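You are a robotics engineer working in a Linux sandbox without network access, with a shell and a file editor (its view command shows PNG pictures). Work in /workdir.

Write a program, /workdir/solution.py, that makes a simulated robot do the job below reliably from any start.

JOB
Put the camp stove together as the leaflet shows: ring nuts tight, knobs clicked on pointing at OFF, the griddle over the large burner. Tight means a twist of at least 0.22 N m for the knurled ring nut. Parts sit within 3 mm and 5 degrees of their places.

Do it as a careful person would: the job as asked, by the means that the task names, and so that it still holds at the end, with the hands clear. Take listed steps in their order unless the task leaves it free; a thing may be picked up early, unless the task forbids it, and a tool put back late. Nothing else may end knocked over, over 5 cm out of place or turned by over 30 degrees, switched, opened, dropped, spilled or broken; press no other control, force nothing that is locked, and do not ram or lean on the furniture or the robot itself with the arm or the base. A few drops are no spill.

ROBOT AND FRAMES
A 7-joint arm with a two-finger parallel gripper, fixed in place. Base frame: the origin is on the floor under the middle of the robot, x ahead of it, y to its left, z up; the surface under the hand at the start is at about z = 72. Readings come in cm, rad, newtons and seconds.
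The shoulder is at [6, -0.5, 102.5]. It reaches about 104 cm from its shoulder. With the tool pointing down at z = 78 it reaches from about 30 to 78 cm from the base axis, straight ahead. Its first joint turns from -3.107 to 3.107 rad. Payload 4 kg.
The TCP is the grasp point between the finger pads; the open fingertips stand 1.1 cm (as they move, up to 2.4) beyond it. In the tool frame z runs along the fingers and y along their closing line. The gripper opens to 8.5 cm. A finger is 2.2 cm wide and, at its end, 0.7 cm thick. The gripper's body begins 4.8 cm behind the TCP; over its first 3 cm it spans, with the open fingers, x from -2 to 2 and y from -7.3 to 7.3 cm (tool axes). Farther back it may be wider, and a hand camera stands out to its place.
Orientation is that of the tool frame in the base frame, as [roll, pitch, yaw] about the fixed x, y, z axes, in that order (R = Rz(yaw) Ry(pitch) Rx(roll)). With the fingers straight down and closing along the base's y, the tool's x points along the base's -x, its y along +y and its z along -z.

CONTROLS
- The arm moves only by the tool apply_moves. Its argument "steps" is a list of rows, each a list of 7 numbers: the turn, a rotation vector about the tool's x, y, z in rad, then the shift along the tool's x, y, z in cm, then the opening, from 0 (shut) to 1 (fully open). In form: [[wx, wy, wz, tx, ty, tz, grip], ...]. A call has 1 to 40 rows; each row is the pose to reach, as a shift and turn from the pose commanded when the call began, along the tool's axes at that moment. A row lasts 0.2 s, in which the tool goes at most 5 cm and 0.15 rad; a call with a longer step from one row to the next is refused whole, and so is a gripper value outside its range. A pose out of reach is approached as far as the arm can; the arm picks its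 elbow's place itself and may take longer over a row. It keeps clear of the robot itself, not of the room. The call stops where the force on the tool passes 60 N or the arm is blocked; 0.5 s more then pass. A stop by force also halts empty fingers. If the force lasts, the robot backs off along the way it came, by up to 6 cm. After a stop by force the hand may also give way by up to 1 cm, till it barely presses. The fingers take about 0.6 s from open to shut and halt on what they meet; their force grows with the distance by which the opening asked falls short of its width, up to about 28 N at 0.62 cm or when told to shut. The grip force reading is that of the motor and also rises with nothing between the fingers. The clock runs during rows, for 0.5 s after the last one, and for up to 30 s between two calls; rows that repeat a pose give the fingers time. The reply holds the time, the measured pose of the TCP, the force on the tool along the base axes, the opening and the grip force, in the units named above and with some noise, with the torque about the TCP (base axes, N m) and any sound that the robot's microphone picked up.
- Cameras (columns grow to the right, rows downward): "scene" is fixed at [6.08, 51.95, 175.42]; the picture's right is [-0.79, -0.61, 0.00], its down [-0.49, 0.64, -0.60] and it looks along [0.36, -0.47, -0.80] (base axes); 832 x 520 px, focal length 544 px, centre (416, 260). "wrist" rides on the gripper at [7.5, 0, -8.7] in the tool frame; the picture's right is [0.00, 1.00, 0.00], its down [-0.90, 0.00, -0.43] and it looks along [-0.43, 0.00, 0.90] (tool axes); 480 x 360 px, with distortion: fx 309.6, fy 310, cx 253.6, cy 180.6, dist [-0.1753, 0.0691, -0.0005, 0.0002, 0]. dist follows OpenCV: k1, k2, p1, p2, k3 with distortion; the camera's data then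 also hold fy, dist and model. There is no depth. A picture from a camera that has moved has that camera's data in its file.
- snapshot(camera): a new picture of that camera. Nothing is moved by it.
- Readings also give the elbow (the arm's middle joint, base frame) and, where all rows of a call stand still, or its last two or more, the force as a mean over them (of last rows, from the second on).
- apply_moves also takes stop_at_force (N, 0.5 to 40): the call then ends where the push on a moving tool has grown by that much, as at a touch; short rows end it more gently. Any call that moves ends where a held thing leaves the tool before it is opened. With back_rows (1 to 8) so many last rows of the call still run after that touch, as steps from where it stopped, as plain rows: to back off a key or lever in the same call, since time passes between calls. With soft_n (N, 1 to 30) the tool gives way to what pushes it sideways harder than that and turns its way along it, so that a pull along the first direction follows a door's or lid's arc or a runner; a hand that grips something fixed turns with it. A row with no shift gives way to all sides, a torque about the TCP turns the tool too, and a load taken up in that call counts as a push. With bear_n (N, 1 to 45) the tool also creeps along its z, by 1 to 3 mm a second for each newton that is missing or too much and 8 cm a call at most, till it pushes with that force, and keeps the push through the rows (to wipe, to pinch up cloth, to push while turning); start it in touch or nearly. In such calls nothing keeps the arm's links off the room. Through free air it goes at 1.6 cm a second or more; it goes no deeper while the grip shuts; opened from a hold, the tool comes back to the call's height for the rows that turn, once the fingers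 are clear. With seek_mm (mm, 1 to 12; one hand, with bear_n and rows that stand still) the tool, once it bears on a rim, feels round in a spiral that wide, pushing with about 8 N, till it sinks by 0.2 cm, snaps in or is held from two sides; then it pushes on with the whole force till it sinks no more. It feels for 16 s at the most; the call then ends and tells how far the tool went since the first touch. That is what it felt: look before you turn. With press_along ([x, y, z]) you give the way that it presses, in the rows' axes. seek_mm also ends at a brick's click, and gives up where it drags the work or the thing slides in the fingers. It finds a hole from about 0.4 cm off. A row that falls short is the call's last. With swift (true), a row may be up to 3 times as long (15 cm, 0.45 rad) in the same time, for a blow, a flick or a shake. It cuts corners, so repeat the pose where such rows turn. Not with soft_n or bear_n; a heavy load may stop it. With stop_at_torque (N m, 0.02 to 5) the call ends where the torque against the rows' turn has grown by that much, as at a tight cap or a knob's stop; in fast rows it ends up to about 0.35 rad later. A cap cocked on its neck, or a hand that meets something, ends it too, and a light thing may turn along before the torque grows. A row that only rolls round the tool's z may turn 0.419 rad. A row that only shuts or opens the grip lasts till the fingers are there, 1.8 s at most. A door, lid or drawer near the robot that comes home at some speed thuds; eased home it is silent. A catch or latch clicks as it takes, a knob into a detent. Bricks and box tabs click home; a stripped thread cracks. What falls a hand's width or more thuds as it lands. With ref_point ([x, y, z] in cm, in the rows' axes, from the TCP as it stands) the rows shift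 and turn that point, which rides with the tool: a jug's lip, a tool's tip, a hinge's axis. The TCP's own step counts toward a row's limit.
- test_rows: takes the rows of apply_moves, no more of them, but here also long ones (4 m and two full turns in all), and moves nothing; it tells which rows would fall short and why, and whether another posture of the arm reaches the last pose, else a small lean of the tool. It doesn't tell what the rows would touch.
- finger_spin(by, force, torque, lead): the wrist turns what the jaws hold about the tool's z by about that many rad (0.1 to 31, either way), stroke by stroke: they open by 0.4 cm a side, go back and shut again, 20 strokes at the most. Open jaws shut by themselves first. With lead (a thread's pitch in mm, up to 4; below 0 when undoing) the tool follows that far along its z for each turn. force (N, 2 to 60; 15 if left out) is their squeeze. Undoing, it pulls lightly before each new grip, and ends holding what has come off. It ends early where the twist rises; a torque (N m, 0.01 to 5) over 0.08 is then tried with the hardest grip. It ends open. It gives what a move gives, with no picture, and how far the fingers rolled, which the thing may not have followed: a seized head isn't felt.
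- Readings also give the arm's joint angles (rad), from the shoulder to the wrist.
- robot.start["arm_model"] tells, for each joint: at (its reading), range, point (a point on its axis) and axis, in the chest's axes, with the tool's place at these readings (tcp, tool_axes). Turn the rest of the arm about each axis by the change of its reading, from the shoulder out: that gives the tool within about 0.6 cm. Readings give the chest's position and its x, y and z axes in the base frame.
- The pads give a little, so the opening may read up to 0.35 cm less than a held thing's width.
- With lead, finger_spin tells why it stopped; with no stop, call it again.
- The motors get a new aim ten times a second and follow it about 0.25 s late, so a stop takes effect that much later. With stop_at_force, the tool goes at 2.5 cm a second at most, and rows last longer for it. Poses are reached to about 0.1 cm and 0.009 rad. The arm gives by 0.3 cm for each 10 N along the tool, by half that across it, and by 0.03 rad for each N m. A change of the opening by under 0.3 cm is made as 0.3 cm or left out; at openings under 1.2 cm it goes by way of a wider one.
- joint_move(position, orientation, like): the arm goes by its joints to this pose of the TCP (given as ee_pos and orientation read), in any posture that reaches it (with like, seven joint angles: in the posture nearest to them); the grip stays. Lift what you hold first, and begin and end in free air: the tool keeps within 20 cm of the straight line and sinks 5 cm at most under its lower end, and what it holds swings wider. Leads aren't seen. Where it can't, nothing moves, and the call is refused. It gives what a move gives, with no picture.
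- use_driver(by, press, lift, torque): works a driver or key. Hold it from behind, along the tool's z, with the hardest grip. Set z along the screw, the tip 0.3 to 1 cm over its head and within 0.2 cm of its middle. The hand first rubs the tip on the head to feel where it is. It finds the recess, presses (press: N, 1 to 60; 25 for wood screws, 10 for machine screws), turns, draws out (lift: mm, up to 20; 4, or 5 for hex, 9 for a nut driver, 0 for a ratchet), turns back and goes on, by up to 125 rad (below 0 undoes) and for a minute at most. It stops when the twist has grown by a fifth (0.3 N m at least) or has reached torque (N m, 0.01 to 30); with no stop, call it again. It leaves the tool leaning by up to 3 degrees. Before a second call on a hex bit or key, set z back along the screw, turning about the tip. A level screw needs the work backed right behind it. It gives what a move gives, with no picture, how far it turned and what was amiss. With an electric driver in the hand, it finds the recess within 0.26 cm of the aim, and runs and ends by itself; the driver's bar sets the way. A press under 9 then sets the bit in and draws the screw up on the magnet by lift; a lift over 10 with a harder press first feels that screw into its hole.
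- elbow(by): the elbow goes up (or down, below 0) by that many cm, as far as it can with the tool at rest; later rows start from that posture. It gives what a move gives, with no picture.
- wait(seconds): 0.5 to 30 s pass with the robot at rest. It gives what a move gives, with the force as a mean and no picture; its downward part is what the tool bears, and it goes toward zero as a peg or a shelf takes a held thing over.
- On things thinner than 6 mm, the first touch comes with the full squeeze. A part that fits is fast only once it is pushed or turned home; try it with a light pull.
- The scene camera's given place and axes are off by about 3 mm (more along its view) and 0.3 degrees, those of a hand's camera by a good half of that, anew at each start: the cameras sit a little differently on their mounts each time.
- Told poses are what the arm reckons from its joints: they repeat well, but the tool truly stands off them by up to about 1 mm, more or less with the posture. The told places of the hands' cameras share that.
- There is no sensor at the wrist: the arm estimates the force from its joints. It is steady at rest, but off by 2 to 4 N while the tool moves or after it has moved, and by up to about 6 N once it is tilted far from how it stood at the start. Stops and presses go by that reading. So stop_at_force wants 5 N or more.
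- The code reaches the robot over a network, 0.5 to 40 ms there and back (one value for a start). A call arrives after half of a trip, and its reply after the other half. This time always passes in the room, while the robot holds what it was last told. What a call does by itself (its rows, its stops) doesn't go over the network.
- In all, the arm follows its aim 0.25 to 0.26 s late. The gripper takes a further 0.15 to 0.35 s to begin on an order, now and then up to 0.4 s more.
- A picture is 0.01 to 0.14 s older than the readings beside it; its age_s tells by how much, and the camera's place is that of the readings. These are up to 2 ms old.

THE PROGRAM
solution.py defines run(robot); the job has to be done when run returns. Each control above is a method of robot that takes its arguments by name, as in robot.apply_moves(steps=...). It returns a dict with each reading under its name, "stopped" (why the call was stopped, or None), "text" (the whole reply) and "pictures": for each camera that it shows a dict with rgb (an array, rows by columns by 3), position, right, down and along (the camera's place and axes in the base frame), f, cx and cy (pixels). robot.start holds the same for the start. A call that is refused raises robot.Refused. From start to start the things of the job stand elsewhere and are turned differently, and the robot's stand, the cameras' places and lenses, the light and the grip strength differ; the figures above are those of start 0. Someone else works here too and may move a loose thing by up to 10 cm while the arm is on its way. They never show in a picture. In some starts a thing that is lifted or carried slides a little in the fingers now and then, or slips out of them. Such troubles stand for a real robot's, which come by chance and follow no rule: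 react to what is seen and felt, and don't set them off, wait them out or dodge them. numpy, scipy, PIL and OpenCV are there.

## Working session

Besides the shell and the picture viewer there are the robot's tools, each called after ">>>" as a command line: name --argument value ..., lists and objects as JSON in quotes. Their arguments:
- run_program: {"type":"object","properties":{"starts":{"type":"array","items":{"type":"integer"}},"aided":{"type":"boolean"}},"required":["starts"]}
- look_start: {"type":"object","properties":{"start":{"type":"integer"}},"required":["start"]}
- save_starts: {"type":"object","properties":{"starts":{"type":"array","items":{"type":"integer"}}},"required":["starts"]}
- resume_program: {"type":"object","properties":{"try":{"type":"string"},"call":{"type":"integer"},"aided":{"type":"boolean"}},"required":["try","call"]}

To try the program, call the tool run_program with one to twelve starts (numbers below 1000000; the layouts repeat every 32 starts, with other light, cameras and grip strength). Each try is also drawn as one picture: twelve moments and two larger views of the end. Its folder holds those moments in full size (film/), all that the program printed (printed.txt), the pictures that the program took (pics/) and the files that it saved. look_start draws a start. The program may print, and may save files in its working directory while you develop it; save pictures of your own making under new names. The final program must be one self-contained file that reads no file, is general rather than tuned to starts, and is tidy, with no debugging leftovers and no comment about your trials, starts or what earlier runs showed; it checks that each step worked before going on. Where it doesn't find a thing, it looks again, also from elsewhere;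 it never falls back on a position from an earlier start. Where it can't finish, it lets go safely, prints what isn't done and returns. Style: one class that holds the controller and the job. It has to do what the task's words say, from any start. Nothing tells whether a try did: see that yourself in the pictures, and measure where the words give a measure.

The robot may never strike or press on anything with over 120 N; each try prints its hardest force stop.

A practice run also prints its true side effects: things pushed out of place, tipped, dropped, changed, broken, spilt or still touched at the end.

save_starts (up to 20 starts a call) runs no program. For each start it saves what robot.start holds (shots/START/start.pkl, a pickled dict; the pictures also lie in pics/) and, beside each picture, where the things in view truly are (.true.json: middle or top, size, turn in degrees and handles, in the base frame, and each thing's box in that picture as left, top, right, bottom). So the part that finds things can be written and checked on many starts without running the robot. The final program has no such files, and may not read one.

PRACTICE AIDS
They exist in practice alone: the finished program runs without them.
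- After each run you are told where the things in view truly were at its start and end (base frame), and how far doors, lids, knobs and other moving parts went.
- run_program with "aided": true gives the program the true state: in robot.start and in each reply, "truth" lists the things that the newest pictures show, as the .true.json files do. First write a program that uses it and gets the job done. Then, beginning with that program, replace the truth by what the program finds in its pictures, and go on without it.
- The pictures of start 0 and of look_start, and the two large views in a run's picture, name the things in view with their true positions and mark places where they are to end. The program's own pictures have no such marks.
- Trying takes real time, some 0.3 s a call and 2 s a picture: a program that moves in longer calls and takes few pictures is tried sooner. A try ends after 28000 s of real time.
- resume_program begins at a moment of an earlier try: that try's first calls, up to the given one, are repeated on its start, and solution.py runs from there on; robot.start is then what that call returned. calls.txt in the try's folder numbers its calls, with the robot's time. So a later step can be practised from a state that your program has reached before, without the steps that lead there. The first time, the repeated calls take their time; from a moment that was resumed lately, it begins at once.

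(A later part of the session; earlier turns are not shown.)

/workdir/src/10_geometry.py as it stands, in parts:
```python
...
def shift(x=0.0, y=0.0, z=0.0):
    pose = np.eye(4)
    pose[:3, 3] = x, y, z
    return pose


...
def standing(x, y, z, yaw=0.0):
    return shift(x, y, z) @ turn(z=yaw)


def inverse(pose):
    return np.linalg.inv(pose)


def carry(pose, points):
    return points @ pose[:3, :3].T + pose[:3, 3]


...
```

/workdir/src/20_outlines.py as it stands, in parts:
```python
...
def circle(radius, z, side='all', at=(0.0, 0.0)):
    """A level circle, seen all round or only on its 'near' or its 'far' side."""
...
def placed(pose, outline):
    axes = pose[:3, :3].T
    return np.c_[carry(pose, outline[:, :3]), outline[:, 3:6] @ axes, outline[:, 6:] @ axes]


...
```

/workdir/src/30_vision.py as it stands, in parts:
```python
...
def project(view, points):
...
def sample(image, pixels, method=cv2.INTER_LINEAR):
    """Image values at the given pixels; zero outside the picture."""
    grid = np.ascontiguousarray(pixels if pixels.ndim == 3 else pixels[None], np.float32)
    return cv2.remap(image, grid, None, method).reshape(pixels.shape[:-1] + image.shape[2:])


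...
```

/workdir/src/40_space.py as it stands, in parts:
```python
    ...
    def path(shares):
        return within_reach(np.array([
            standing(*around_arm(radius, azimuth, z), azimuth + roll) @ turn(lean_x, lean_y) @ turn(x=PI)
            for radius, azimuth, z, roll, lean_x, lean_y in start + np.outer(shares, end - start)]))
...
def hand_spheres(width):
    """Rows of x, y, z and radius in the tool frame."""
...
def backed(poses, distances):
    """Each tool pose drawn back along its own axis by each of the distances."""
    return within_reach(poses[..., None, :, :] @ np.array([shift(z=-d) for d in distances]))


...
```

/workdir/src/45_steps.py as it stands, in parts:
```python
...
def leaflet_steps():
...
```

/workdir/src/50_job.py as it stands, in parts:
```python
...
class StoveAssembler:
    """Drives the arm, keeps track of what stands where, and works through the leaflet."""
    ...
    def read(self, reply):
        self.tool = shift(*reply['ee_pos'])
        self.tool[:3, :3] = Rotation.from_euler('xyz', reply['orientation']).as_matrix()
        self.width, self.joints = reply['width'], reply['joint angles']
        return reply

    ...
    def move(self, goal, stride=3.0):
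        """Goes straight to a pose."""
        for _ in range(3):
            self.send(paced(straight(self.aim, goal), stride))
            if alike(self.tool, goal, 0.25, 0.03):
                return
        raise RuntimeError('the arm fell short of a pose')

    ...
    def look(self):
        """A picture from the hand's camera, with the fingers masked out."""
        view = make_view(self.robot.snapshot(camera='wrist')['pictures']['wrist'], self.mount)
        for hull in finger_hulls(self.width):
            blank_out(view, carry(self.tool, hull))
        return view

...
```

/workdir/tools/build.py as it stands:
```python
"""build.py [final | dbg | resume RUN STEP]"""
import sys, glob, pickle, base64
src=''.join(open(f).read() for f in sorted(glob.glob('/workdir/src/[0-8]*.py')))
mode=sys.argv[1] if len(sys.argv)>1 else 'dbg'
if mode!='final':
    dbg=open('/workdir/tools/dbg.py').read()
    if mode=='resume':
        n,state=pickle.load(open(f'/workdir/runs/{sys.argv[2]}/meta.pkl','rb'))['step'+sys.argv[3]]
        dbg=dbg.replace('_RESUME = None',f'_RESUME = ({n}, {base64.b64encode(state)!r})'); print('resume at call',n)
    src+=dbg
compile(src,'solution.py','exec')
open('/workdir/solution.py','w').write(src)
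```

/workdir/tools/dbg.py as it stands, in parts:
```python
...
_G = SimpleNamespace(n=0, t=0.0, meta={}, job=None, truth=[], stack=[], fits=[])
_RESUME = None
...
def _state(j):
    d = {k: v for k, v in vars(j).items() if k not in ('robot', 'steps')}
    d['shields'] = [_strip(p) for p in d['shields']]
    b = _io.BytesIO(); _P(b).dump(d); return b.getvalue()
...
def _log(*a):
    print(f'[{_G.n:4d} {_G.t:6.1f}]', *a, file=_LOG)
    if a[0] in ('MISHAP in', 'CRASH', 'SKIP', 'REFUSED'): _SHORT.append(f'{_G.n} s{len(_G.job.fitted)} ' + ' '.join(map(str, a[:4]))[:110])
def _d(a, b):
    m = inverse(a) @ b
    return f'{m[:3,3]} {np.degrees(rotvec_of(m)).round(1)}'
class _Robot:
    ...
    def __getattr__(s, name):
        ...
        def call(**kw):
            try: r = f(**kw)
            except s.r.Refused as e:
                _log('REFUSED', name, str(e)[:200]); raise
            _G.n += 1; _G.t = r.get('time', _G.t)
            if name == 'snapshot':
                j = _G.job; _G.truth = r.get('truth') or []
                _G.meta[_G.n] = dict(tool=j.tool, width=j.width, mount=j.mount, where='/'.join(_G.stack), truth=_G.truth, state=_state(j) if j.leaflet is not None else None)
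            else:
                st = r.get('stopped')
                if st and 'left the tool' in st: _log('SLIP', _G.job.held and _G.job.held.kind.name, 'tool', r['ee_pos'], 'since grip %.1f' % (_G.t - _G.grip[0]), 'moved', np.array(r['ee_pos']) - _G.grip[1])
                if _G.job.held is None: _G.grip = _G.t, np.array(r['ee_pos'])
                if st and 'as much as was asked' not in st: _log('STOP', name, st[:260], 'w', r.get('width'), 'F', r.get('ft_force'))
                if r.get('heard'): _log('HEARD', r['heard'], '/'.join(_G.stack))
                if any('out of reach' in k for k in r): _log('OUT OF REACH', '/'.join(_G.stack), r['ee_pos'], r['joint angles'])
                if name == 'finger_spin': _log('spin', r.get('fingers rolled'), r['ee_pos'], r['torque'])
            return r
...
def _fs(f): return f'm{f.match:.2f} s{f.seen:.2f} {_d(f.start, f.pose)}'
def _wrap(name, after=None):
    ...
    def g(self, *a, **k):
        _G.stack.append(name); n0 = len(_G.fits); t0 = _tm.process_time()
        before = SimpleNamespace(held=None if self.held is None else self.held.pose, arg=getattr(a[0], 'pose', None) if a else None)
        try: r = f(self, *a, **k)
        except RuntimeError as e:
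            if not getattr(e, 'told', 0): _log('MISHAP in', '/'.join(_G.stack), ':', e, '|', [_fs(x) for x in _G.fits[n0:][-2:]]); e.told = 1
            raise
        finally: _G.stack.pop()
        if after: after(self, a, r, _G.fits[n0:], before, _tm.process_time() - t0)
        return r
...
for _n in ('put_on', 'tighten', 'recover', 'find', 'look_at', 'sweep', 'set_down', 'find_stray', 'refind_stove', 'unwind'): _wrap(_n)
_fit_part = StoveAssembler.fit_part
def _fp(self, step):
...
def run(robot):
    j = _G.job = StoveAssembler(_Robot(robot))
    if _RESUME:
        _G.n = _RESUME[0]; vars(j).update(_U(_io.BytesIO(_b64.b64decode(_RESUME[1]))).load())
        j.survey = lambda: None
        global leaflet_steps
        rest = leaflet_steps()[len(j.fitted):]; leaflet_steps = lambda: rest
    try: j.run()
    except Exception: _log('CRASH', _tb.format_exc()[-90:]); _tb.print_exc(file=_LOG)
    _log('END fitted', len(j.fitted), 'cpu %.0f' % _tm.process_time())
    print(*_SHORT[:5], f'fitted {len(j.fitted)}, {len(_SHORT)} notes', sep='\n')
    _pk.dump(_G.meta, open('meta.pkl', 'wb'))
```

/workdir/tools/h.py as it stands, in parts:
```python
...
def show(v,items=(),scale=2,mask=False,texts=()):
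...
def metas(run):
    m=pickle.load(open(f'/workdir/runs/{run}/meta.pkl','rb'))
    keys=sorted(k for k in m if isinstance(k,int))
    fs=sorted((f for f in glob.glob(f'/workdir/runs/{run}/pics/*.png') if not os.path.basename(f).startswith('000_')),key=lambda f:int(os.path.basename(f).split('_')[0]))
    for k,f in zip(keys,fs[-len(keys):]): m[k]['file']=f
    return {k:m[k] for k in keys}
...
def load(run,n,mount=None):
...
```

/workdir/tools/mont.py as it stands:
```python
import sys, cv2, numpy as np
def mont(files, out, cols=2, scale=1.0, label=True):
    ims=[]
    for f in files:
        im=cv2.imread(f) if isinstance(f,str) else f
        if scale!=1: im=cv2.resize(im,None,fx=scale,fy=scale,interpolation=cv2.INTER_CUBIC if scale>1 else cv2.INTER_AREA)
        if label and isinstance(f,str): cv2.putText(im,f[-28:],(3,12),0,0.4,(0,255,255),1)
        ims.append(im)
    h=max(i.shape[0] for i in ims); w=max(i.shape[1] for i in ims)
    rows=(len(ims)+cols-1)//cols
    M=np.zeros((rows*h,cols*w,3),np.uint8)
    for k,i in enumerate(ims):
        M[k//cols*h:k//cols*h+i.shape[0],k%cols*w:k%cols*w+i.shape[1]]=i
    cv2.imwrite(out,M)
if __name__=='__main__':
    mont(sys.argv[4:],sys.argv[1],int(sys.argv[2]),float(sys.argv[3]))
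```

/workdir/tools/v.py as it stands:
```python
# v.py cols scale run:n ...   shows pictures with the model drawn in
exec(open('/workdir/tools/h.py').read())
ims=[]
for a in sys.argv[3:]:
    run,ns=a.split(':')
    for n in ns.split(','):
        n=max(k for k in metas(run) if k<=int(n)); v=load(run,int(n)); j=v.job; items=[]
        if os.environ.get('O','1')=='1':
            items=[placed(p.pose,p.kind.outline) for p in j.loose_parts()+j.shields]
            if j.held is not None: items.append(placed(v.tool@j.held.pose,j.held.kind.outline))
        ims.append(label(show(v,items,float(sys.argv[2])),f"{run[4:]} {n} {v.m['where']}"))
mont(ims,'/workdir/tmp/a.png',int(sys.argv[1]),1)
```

View /workdir/tmp/a.png

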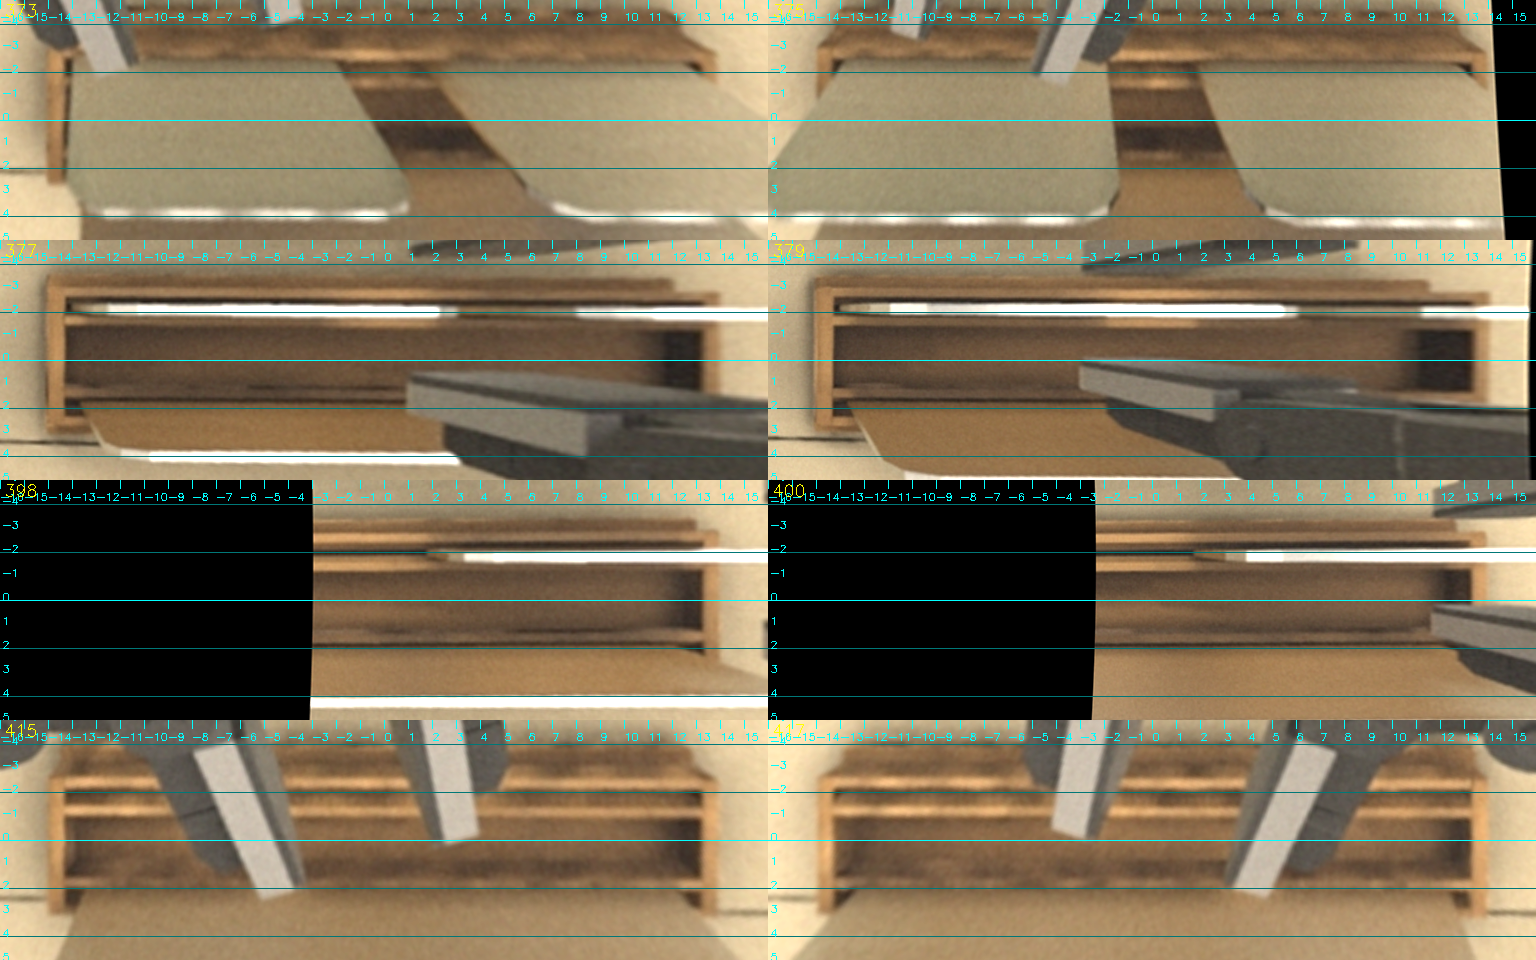

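```bash
cd /workdir; cat > tools/r2.py <<'EOF'
exec(open('/workdir/tools/h.py').read())
def prof(v,F,z,xr,ys,axis=0):
    a,b=np.meshgrid(np.linspace(*xr,30),ys); P=np.stack([a,b,0*a+z],-1) if axis==0 else np.stack([b,a,0*a+z],-1)
    g=sample(v.tone,project(v,carry(F,P))).mean((1,2)); d=np.gradient(g)
    pk=[i for i in range(2,len(d)-2) if abs(d[i])>=abs(d[i-1]) and abs(d[i])>abs(d[i+1]) and abs(d[i])>0.004]
    return [(round(float(ys[i]),2),int(d[i]*1000)) for i in pk]
F=standing(67.9,-5.35,72,math.radians(-91))
for n,xr in ((379,(-13,-12)),(379,(-1.5,1.5)),(398,(-2.5,1.5)),(400,(-2,1.5)),(415,(8,12)),(417,(-12,-8)),(419,(-10,-2)),(421,(-6,0))):
    print(n,xr,prof(load('011_start0',n),F,2.8,xr,np.arange(-4.5,4.5,.02)))
for n in (377,379,398,415,417):
    print(n,'x',prof(load('011_start0',n),F,2.8,(-1,0.5),np.arange(-15,-12,.02),1),prof(load('011_start0',n),F,2.8,(-1,0),np.arange(12,15,.02),1))
EOF
python3 tools/r2.py
```

```text
379 (-13, -12) [(-3.82, -11), (-3.78, -11), (-3.52, -4), (-3.46, -4), (-3.02, 19), (-2.64, -36), (-2.34, 40), (-2.02, -38), (-1.84, 31), (-1.48, -36), (0.94, 7), (1.18, 15), (1.54, -31), (1.72, 12), (2.36, 20), (2.74, -11), (2.96, 15), (3.22, -29), (3.38, 35), (3.66, 7)]
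379 (-1.5, 1.5) [(-4.46, -8), (-4.36, -4), (-4.12, 5), (-4.04, 6), (-3.68, -4), (-3.48, 6), (-2.96, 24), (-2.58, -33), (-2.34, 85), (-1.88, -56), (-1.78, -56), (-1.7, -19), (-1.4, -27), (-0.12, 14), (0.3, -11), (0.38, -10), (0.62, 4), (0.72, 9), (0.84, 10), (0.92, 9), (1.6, -5), (1.68, -8), (1.8, -9), (1.9, -10), (2.0, -9), (2.12, -8), (2.24, -7), (2.32, -5), (2.86, 4), (2.96, 4), (3.06, 4), (3.18, 4), (3.3, 4), (3.44, 5), (3.54, 5), (3.62, 4)]
398 (-2.5, 1.5) [(-3.72, -4), (-3.66, -4), (-3.22, -9), (-2.8, 23), (-2.42, -23), (-2.12, -21), (-2.02, -13), (-1.96, 19), (-1.86, 34), (-1.78, 21), (-1.64, 9), (-1.58, 9), (-1.24, -29), (0.9, -4), (1.34, 4), (1.42, 4), (1.76, -22), (1.96, 21), (2.38, 4), (4.04, 46), (4.44, -34)]
400 (-2, 1.5) [(-3.6, -7), (-3.34, 6), (-3.2, -12), (-3.0, -10), (-2.8, 37), (-2.42, -34), (-2.08, -31), (-1.84, 44), (-1.6, 18), (-1.22, -41), (0.26, 4), (0.9, -5), (1.2, 5), (1.78, -30), (1.94, 27), (2.22, 6), (2.28, 7)]
415 (8, 12) [(-4.12, -5), (-3.08, 4), (-2.56, 11), (-2.14, -16), (-1.36, 10), (-0.96, -12), (1.56, 6), (1.6, 5)]
417 (-12, -8) [(-4.18, -7), (-2.64, 13), (-2.2, -19), (-1.8, 4), (-1.46, 14), (-1.02, -18)]
419 (-10, -2) [(-2.84, -10), (-2.6, 17), (-2.22, -24), (-1.88, -6), (-1.58, 27), (-1.02, -39), (-0.76, 7), (-0.3, 5), (1.26, -4), (1.6, 6), (1.68, 5), (1.9, -23), (1.98, -31), (2.24, 33), (2.54, 51), (2.98, -60), (3.72, 4), (3.94, -4), (4.16, 12)]
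421 (-6, 0) [(-2.6, 6), (-2.22, -31), (-1.88, -10), (-1.56, 33), (-1.02, -44), (-0.62, 6), (-0.38, 5), (-0.12, 6), (1.62, 7), (1.92, -18), (2.06, 66), (2.58, -67), (2.78, 16), (3.06, 4), (3.2, -13), (3.6, 4), (3.7, 4), (3.76, 4), (3.8, 4), (4.24, 17)]
377 x [(-14.6, -5), (-14.46, -7), (-14.42, -7), (-14.02, 8), (-13.82, 4), (-13.5, -4), (-13.34, -34), (-13.16, -9)] [(13.02, 10), (13.2, 18), (13.28, 18), (13.42, 14), (13.56, 6), (13.62, 6), (13.7, 5), (13.76, 5), (13.88, 7), (13.94, 7), (13.98, 7), (14.06, 6), (14.1, 6)]
379 x [(-14.76, -4), (-14.36, -8), (-14.12, 18), (-13.94, -10), (-13.82, 6), (-13.3, -46)] [(13.14, 12), (13.22, 12), (13.3, 20), (13.38, 20), (13.54, 15), (13.58, 15), (13.68, 7), (13.74, 7), (13.8, 7), (13.88, 7), (14.0, 8), (14.06, 8), (14.1, 8), (14.28, 4)]
398 x [] [(13.24, 24), (13.3, 24), (13.4, 16), (13.5, 7), (13.9, 4), (13.94, 4)]
415 x [(-13.34, -17), (-12.92, -6)] [(13.2, 19)]
417 x [(-13.98, -5), (-13.26, -14)] [(13.24, 20), (13.28, 21)]
```

```bash
cd /workdir; python3 - <<'EOF'
p='tools/dbg.py'; s=open(p).read()
def rep(a,b,cnt=1):
    global s
    assert a in s, a
    s=s.replace(a,b,cnt)
rep("""                st = r.get('stopped')
""","""                st = r.get('stopped'); _G.last = r
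                _G.meta.setdefault('calls', []).append((_G.n, name, '/'.join(_G.stack), r.get('ee_pos'), r.get('orientation'), r.get('joint angles'), r.get('ft_force'), st))
""")
rep("""[_fs(x) for x in _G.fits[n0:][-2:]]); e.told = 1""","""[_fs(x) for x in _G.fits[n0:][-2:]]); _log('   last', _G.last.get('stopped'), 'F', _G.last.get('ft_force'), 'T', _G.last.get('torque'), 'w', self.width, 'miss', _d(_G.goal, self.tool), 'q', self.joints); e.told = 1""")
rep("""_fit_part = StoveAssembler.fit_part""","""_send = StoveAssembler.send
def _sd(self, poses, **k): _G.goal = poses[-1]; return _send(self, poses, **k)
StoveAssembler.send = _sd
_fit_part = StoveAssembler.fit_part""")
rep("""        rest = leaflet_steps()[len(j.fitted):]; leaflet_steps = lambda: rest""","""        rest = leaflet_steps()[len(j.fitted):][:_RESUME[2]]; leaflet_steps = lambda: rest""")
open(p,'w').write(s)
p='tools/build.py'; s=open(p).read()
rep("{base64.b64encode(state)!r})'","{base64.b64encode(state)!r}, {int(sys.argv[4]) if sys.argv[4:] else 99})'")
rep("src+=dbg","import os\n    src+=dbg+(open(os.environ['X']).read() if os.environ.get('X') else '')")
open(p,'w').write(s)
EOF
cat > tmp/x1.py <<'EOF'
ATTEMPTS=2
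EOF
X=tmp/x1.py python3 tools/build.py resume 011_start19 1 1; sed -n '/STEP 3/,/STEP 4/p' runs/011_start25/log.txt | cut -c1-170 | sed -n '6,14p'; python3 - <<'EOF'
exec(open('/workdir/tools/h.py').read())
for n,m in metas('011_start25').items():
    if 100<n<120: print(n,m['where'],[(t['centre'],t['tilt']) for t in m['truth'] if 'nut' in t['name']])
EOF
```

```text
resume at call 58
[ 105  355.8]   picked w 3.36 m0.79/0.79 vs plan [ 0.04 -0.1  -0.01] [-0.1 -0.   0.4] free [ 0. -0.  0.] [ 0.1 -0.1 -0. ]
[ 106  358.6] SLIP ring nut tool [41.96, 25.9, 82.94] since grip 4.4 moved [ 0.37 11.18  8.29]
[ 106  358.6] STOP apply_moves stopped in row 11: the held thing left the tool; the commanded pose is now the measured one w 2.6 F [0.3, -0.7, -0.2]
[ 106  358.6] MISHAP in put_on : a move was stopped: stopped in row 11: the held thing left the tool; the commanded pose is now the measured one | []
[ 114  373.0]   plan r42 az31 roll1.29 lean[-0.  0.] room 1.85 cpu 0.2
[ 116  375.5]   confirm m0.87 s1.00 [-0.05  0.04  0.  ] [0. 0. 0.] TRUE d[-0.    0.   -0.05] tilt 0 yaw 49.0/0
[ 116  375.5]   plan r42 az31 roll1.28 lean[-0. -0.] room 1.81 cpu 0.2
[ 118  377.6]   confirm m0.87 s1.00 [-0.01 -0.01  0.  ] [0. 0. 0.] TRUE d[ 0.01  0.01 -0.05] tilt 0 yaw 49.0/0
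[ 123  383.9]   picked w 3.36 m0.83/0.85 vs plan [-0.06 -0.01  0.  ] [ 0.  -0.   5.7] free [-0.    0.02  0.03] [0.3 0.1 0. ]
104 pick [([41.7, 14.7, 72.6], 0)]
110 recover/look_at [([42.2, 22.1, 72.5], 0)]
112 recover/look_at [([42.2, 22.1, 72.5], 0)]
114 recover/look_at [([42.2, 22.1, 72.5], 0)]
116 pick [([42.2, 22.1, 72.5], 0)]
118 pick [([42.2, 22.1, 72.5], 0)]
```

>>> resume_program --try "011_start19" --call 58 --aided true

```text
start 19: the program ran to its end; ended at 103 s after 0 calls; force stops 0; side effects: none; picture: runs/012_start19/film.png
truly, at the start (base frame, cm): camp stove body middle [59.6, 10.0, 75.9], turned -89.0 degrees; drip bowl middle [88.0, 13.7, 72.7], turned -69.0 degrees; large burner cup middle [43.5, 11.8, 73.2], turned -37.0 degrees; large flame ring middle [48.1, -17.5, 72.7], turned 23.0 degrees; large burner top middle [50.1, 58.2, 72.6], turned -154.0 degrees; pan support middle [84.7, 33.7, 75.3], turned -101.0 degrees; drip bowl middle [75.4, -24.5, 72.7], turned -15.0 degrees; small burner cup middle [60.2, -18.0, 73.2], turned -75.0 degrees; small flame ring middle [65.9, -24.0, 72.7], turned -91.0 degrees; small burner top middle [49.7, -26.0, 72.6], turned -165.0 degrees; pan support middle [73.4, 53.6, 75.3], turned 101.0 degrees; short wind shield middle [74.2, 10.5, 78.0], turned -90.0 degrees; short wind shield middle [74.1, -4.3, 78.0], turned -90.0 degrees; long wind shield middle [78.4, 3.1, 78.0], turned -90.0 degrees; pitta griddle middle [57.9, 34.7, 73.8], turned 15.0 degrees; knurled ring nut middle [45.0, -4.2, 72.5], turned -107.0 degrees
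truly, at the end (base frame, cm): camp stove body middle [59.6, 10.0, 75.9], turned -89.0 degrees; drip bowl middle [88.0, 13.7, 72.7], turned -69.0 degrees; large burner cup middle [43.5, 11.8, 73.2], turned -37.0 degrees; large flame ring middle [48.1, -17.5, 72.7], turned 23.0 degrees; large burner top middle [50.1, 58.2, 72.6], turned -154.0 degrees; pan support middle [84.7, 33.7, 75.3], turned -101.0 degrees; drip bowl middle [60.4, 17.2, 77.7], turned 14.0 degrees; small burner cup middle [60.2, -18.0, 73.2], turned -75.0 degrees; small flame ring middle [65.9, -24.0, 72.7], turned -91.0 degrees; small burner top middle [49.7, -26.0, 72.6], turned -165.0 degrees; pan support middle [73.4, 53.6, 75.3], turned 101.0 degrees; short wind shield middle [74.2, 10.5, 78.0], turned -90.0 degrees; short wind shield middle [74.1, -4.3, 78.0], turned -90.0 degrees; long wind shield middle [78.4, 3.1, 78.0], turned -90.0 degrees; pitta griddle middle [57.9, 34.7, 73.8], turned 15.0 degrees; knurled ring nut middle [45.0, -4.2, 72.5], turned -107.0 degrees
58 s1 CRASH              ~~~~~~~~~~^^^
AttributeError: Can't get local object 'run.<locals>.<lambda>'

fitted 1, 1 notes
```

```bash
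cd /workdir; sed -i "s/if k not in ('robot', 'steps')/if k not in ('robot', 'steps', 'survey')/" tools/dbg.py; X=tmp/x1.py python3 tools/build.py resume 011_start19 1 1
```

```text
resume at call 58
```

>>> resume_program --try "011_start19" --call 58

```text
start 19: the program ran to its end; ended at 129 s after 19 calls; force stops 0; side effects: none; picture: runs/013_start19/film.png
truly, at the start (base frame, cm): camp stove body middle [59.6, 10.0, 75.9], turned -89.0 degrees; drip bowl middle [88.0, 13.7, 72.7], turned -69.0 degrees; large burner cup middle [43.5, 11.8, 73.2], turned -37.0 degrees; large flame ring middle [48.1, -17.5, 72.7], turned 23.0 degrees; large burner top middle [50.1, 58.2, 72.6], turned -154.0 degrees; pan support middle [84.7, 33.7, 75.3], turned -101.0 degrees; drip bowl middle [75.4, -24.5, 72.7], turned -15.0 degrees; small burner cup middle [60.2, -18.0, 73.2], turned -75.0 degrees; small flame ring middle [65.9, -24.0, 72.7], turned -91.0 degrees; small burner top middle [49.7, -26.0, 72.6], turned -165.0 degrees; pan support middle [73.4, 53.6, 75.3], turned 101.0 degrees; short wind shield middle [74.2, 10.5, 78.0], turned -90.0 degrees; short wind shield middle [74.1, -4.3, 78.0], turned -90.0 degrees; long wind shield middle [78.4, 3.1, 78.0], turned -90.0 degrees; pitta griddle middle [57.9, 34.7, 73.8], turned 15.0 degrees; knurled ring nut middle [45.0, -4.2, 72.5], turned -107.0 degrees
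truly, at the end (base frame, cm): camp stove body middle [59.6, 10.0, 75.9], turned -89.0 degrees; drip bowl middle [88.0, 13.7, 72.7], turned -69.0 degrees; large burner cup middle [43.5, 11.8, 73.2], turned -37.0 degrees; large flame ring middle [48.1, -17.5, 72.7], turned 23.0 degrees; pan support middle [84.7, 33.7, 75.3], turned -101.0 degrees; drip bowl middle [60.4, 17.2, 77.7], turned 14.0 degrees; small burner cup middle [60.2, -18.0, 73.2], turned -75.0 degrees; small flame ring middle [65.9, -24.0, 72.7], turned -91.0 degrees; small burner top middle [49.7, -26.0, 72.6], turned -165.0 degrees; pan support middle [73.4, 53.6, 75.3], turned 101.0 degrees; short wind shield middle [74.2, 10.5, 78.0], turned -90.0 degrees; short wind shield middle [74.1, -4.3, 78.0], turned -90.0 degrees; long wind shield middle [78.5, 3.0, 78.0], turned -90.0 degrees; pitta griddle middle [57.9, 34.7, 73.8], turned 15.0 degrees; knurled ring nut middle [45.0, -4.2, 72.5], turned -107.0 degrees; control knob middle [62.0, -34.9, 73.1], turned 66.0 degrees
64 s1 MISHAP in pick : the fingers met something on their way to the drip bowl
73 s1 MISHAP in pick : the fingers met something on their way to the drip bowl
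76 s1 SKIP drip bowl the fingers met something on their way to the drip bowl
fitted 2, 3 notes
```

```bash
cd /workdir; cut -c1-260 runs/013_start19/log.txt
```

```text
[  58    0.0] STEP 1 drip bowl
[  58    0.0]   plan r80 az12 roll0.55 lean[-21.  -6.] room 1.07 cpu 0.2
[  60  105.5]   confirm m0.82 s0.97 [ 0.15 -0.03  0.  ] [0. 0. 0.] 
[  60  105.5]   plan r80 az12 roll0.55 lean[-21.  -6.] room 1.15 cpu 0.2
[  62  107.6]   confirm m0.73 s0.83 [0.01 0.02 0.  ] [0. 0. 0.] 
[  64  110.5] MISHAP in pick : the fingers met something on their way to the drip bowl | ['m0.82 s0.97 [-0.   -0.03  0.  ] [0. 0. 0.]', 'm0.73 s0.83 [0.01 0.02 0.  ] [0. 0. 0.]']
[  64  110.5]    last None F [-1.2, 2.1, 6.0] T [-0.27, 0.24, -0.12] w 1.28 miss [ 0.19  0.16 -0.59] [-0.3 -0.4 -0.1] q [0.389, 1.403, 0.436, 0.356, -0.134, 1.148, 0.438]
[  67  114.5]   plan r80 az12 roll0.55 lean[-21.  -6.] room 1.16 cpu 0.2
[  69  116.2]   confirm m0.86 s0.95 [-0.03 -0.02  0.  ] [0. 0. 0.] 
[  69  116.2]   plan r80 az12 roll0.55 lean[-21.  -6.] room 1.13 cpu 0.2
[  71  118.2]   confirm m0.64 s0.82 [ 0.05 -0.04  0.  ] [0. 0. 0.] 
[  73  121.2] MISHAP in pick : the fingers met something on their way to the drip bowl | ['m0.86 s0.95 [-0.03 -0.02  0.  ] [0. 0. 0.]', 'm0.64 s0.82 [ 0.05 -0.04  0.  ] [0. 0. 0.]']
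[  73  121.2]    last None F [0.0, 0.8, 7.6] T [-0.18, 0.42, 0.03] w 1.28 miss [ 0.13  0.14 -0.58] [-0.2 -0.4  0. ] q [0.386, 1.403, 0.419, 0.354, -0.115, 1.15, 0.433]
[  76  125.7] SKIP drip bowl the fingers met something on their way to the drip bowl
[  77  128.6] END fitted 2 cpu 2
```

```bash
cd /workdir; cat > tools/c1.py <<'EOF'
exec(open('/workdir/tools/h.py').read())
M=pickle.load(open('runs/013_start19/meta.pkl','rb'))
for c in M['calls']:
    if c[0] in (64,73):
        T=shift(*c[3]); T[:3,:3]=Rotation.from_euler('xyz',c[4]).as_matrix(); print(c[3])
        for x in (78.25,78.6):
            P=np.array([(x,y,83) for y in np.arange(4,15.6,1.0)]); L=carry(inverse(T),P); S=hand_spheres(1.3)
            d=np.linalg.norm(L[:,None]-S[:,:3],axis=2)-S[:,3]
            print(x,[ (l.round(1).tolist(),round(dd.min(),1)) for l,dd in zip(L,d) if dd.min()<3])
EOF
python3 tools/c1.py | sed 's/np.float64//g' | head -3; cat tools/handbox.py | head -20; python3 tools/v.py 2 1 013_start19:62,71; ls runs/013_start19/film
```

```text
[84.73, 17.02, 75.5]
78.25 [([-6.7, 1.4, -8.2], (2.7)), ([-6.0, 0.8, -8.4], (2.2)), ([-5.3, 0.1, -8.6], (1.9))]
78.6 [([-6.4, 1.7, -8.1], (2.7)), ([-5.7, 1.0, -8.3], (2.3)), ([-5.0, 0.3, -8.5], (2.0))]
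import sys; sys.path.insert(0,'tools')
from geo import *
from mont import mont
ims=[]
def box(x0,x1,y0,y1,z0,z1):
    c=[(x,y,z) for x in (x0,x1) for y in (y0,y1) for z in (z0,z1)]
    return [seg(a,b,25,0)[0] for i,a in enumerate(c) for b in c[i+1:] if sum(u!=w for u,w in zip(a,b))==1]
for s in (0,2,4,7,13,15,17,27):
    st=pickle.load(open(f'shots/{s}/start.pkl','rb'))
    v=V(dict(pic=st['pictures']['scene']))
    p=np.array(st['ee_pos']);R=Rot.from_euler('xyz',st['orientation']).as_matrix()
    cur=box(-2,2,-7.3,7.3,-7.8,-4.8)+box(5.5,9.5,-5,5,-12.5,-7.5)+[ring((0,0,z),4.7,50)[0] for z in (-14,-20)]
    cur=[c@R.T+p for c in cur]
    u=v.proj(p+R@[2,0,-8]).astype(int)
    im=draw(v,cur,3); im=cv2.copyMakeBorder(im,300,300,300,300,0)
    ims.append(im[u[1]*3+60:u[1]*3+540,u[0]*3+60:u[0]*3+540])
mont(ims,'tmp/a.png',4)
00_103s.png
01_103s.png
02_108s.png
03_108s.png
04_114s.png
05_114s.png
06_121s.png
07_121s.png
08_129s.png
09_129s.png
10_129s.png
11_129s.png
```

View /workdir/tmp/a.png

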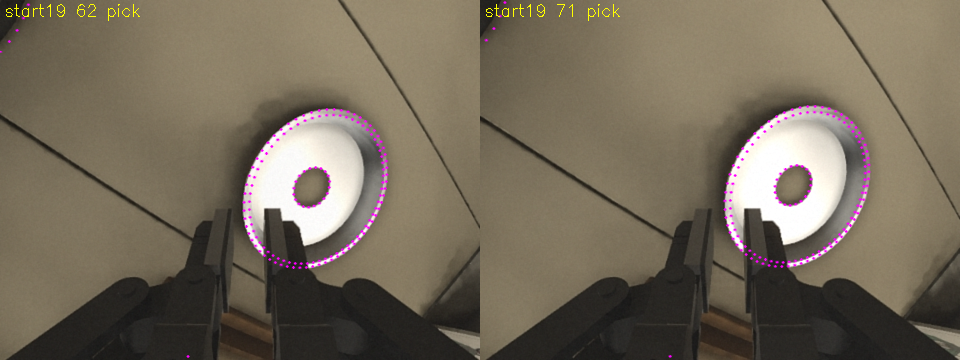

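```bash
cd /workdir; cat > tmp/x1.py <<'EOF'
def _rec(self):
    r=self.robot.wait(seconds=1.0); _log('contact',r['ft_force'],r['torque'],r['ee_pos'])
    self.look(); self.robot.snapshot(camera='scene')
    self.move(backed(self.aim,[1.5])[0])
    r=self.robot.wait(seconds=1.0); _log('free',r['ft_force'],r['torque'],r['ee_pos'])
    self.look(); self.robot.snapshot(camera='scene')
    raise SystemError
StoveAssembler.recover=_rec
EOF
X=tmp/x1.py python3 tools/build.py resume 011_start19 1 1
```

```text
resume at call 58
```

>>> resume_program --try "011_start19" --call 58

```text
start 19: the program ran to its end; ended at 115 s after 14 calls; force stops 0; side effects: none; picture: runs/014_start19/film.png
truly, at the start (base frame, cm): camp stove body middle [59.6, 10.0, 75.9], turned -89.0 degrees; drip bowl middle [88.0, 13.7, 72.7], turned -69.0 degrees; large burner cup middle [43.5, 11.8, 73.2], turned -37.0 degrees; large flame ring middle [48.1, -17.5, 72.7], turned 23.0 degrees; large burner top middle [50.1, 58.2, 72.6], turned -154.0 degrees; pan support middle [84.7, 33.7, 75.3], turned -101.0 degrees; drip bowl middle [75.4, -24.5, 72.7], turned -15.0 degrees; small burner cup middle [60.2, -18.0, 73.2], turned -75.0 degrees; small flame ring middle [65.9, -24.0, 72.7], turned -91.0 degrees; small burner top middle [49.7, -26.0, 72.6], turned -165.0 degrees; pan support middle [73.4, 53.6, 75.3], turned 101.0 degrees; short wind shield middle [74.2, 10.5, 78.0], turned -90.0 degrees; short wind shield middle [74.1, -4.3, 78.0], turned -90.0 degrees; long wind shield middle [78.4, 3.1, 78.0], turned -90.0 degrees; pitta griddle middle [57.9, 34.7, 73.8], turned 15.0 degrees; knurled ring nut middle [45.0, -4.2, 72.5], turned -107.0 degrees
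truly, at the end (base frame, cm): camp stove body middle [59.6, 10.0, 75.9], turned -89.0 degrees; drip bowl middle [88.0, 13.7, 72.7], turned -69.0 degrees; large burner cup middle [43.5, 11.8, 73.2], turned -37.0 degrees; large flame ring middle [48.1, -17.5, 72.7], turned 23.0 degrees; large burner top middle [50.1, 58.2, 72.6], turned -154.0 degrees; pan support middle [84.7, 33.7, 75.3], turned -101.0 degrees; drip bowl middle [60.4, 17.2, 77.7], turned 14.0 degrees; small burner cup middle [60.2, -18.0, 73.2], turned -75.0 degrees; small flame ring middle [65.9, -24.0, 72.7], turned -91.0 degrees; small burner top middle [49.7, -26.0, 72.6], turned -165.0 degrees; pan support middle [73.4, 53.6, 75.3], turned 101.0 degrees; short wind shield middle [74.2, 10.5, 78.0], turned -90.0 degrees; short wind shield middle [74.1, -4.3, 78.0], turned -90.0 degrees; long wind shield middle [78.5, 3.1, 78.0], turned -90.0 degrees; pitta griddle middle [57.9, 34.7, 73.8], turned 15.0 degrees; knurled ring nut middle [45.0, -4.2, 72.5], turned -107.0 degrees
64 s1 MISHAP in pick : the fingers met something on their way to the drip bowl
72 s1 CRASH ~~~~~~~~~~~~^^
  File "solution.py", line 1432, in _rec
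    raise SystemError
SystemError

fitted 1, 2 notes
```

```bash
cd /workdir; grep -E "contact|free|last" runs/014_start19/log.txt | cut -c1-200; python3 - <<'EOF'
exec(open('/workdir/tools/h.py').read())
print([(n,m['file'][-14:]) for n,m in metas('014_start19').items()])
ks=list(metas('014_start19'))
ims=[]
for n in (ks[-4],ks[-2]):
    v=load('014_start19',n); ims.append(show(v,[],4)[520:1240,700:1420])
for n in (ks[-3],ks[-1]):
    v=load('014_start19',n); u=project(v,np.array([82,16,80.])).astype(int)*6; ims.append(cv2.copyMakeBorder(show(v,[],6),360,360,360,360,0)[u[1]:u[1]+720,u[0]:u[0]+720])
mont(ims,'tmp/a.png',2,1)
EOF
```

```text
[  64  110.3]    last None F [-1.6, 0.6, 5.8] T [-0.14, 0.11, 0.08] w 1.28 miss [ 0.13  0.18 -0.57] [-0.2 -0.3 -0. ] q [0.389, 1.398, 0.433, 0.37, -0.134, 1.14, 0.442]
[  65  111.8] contact [-1.4, 0.8, 5.9] [-0.18, 0.13, 0.06] [84.7, 16.91, 75.47]
[  70  115.2] free [-0.4, 0.1, 1.0] [0.21, -0.22, -0.04] [84.24, 17.29, 76.9]
Traceback (most recent call last):
Traceback (most recent call last):
[(60, '/075_wrist.png'), (62, '/077_wrist.png'), (66, '/082_wrist.png'), (67, '/083_scene.png'), (71, '/087_wrist.png'), (72, '/088_scene.png')]
```

View /workdir/tmp/a.png

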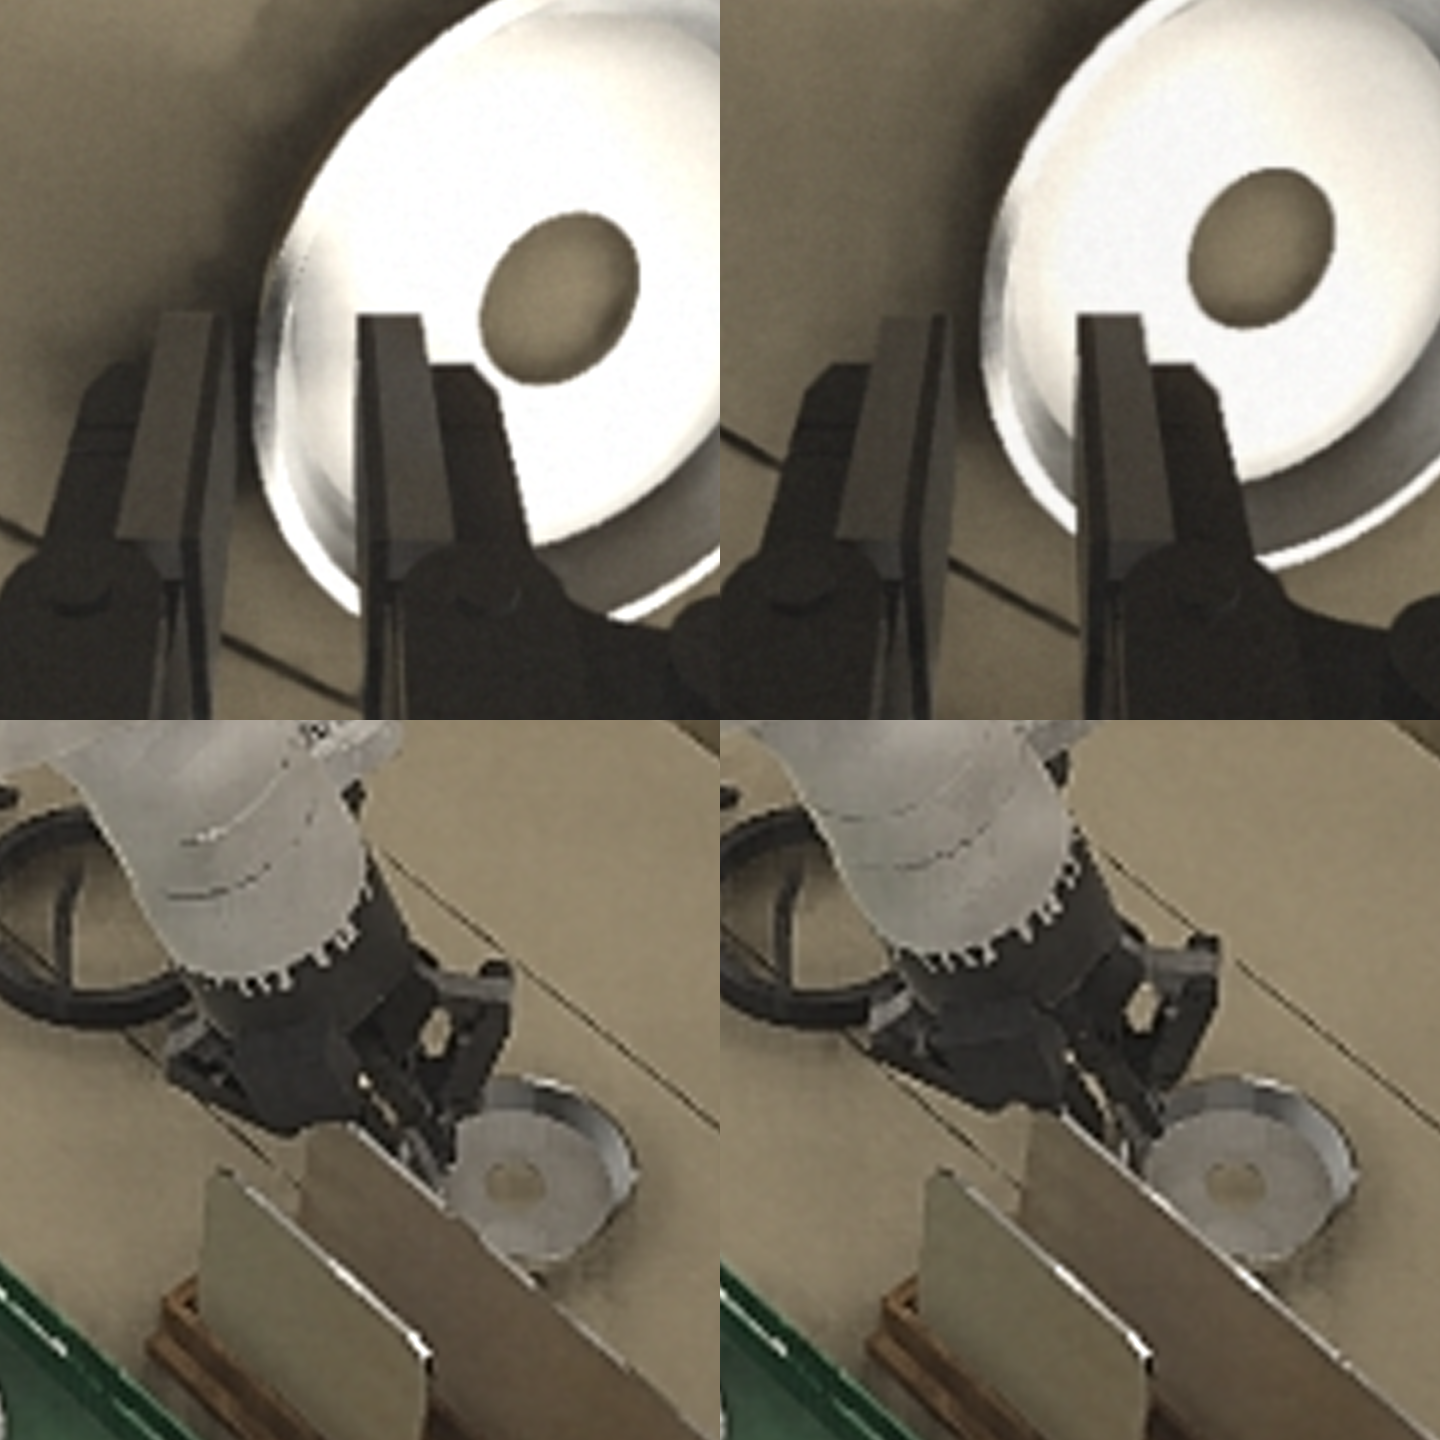

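```bash
cd /workdir; python3 - <<'EOF'
exec(open('/workdir/tools/h.py').read())
im=cv2.imread('runs/014_start19/film/11_115s.png') if os.path.exists('runs/014_start19/film/11_115s.png') else cv2.imread(sorted(glob.glob('runs/014_start19/film/*'))[-1])
print(im.shape, sorted(os.listdir('runs/014_start19/film')))
v=load('014_start19',67); T=load('014_start19',66).tool
big=show(v,[placed(p.pose,p.kind.outline) for p in v.job.shields],6)
for x,y,z,r in hand_spheres(1.28):
    p=carry(T,np.array([x,y,z])); u=(project(v,p)+.5)*6; d=np.linalg.norm(p-v.pose[:3,3])
    if z<-5: cv2.circle(big,(int(u[0]),int(u[1])),int(r/d*544*6),(0,255,0),1)
u=project(v,np.array([82,16,84.])).astype(int)*6
a=cv2.copyMakeBorder(big,360,360,360,360,0)[u[1]:u[1]+720,u[0]:u[0]+720]
h,w=im.shape[:2]; b=cv2.resize(im,None,fx=720/h*1.0,fy=720/h*1.0,interpolation=cv2.INTER_CUBIC)
cv2.imwrite('tmp/a.png',np.hstack([a,b]))
EOF
```

```text
(400, 640, 3) ['00_103s.png', '01_103s.png', '02_108s.png', '03_108s.png', '04_108s.png', '05_112s.png', '06_112s.png', '07_115s.png', '08_115s.png', '09_115s.png', '10_115s.png', '11_115s.png']
```

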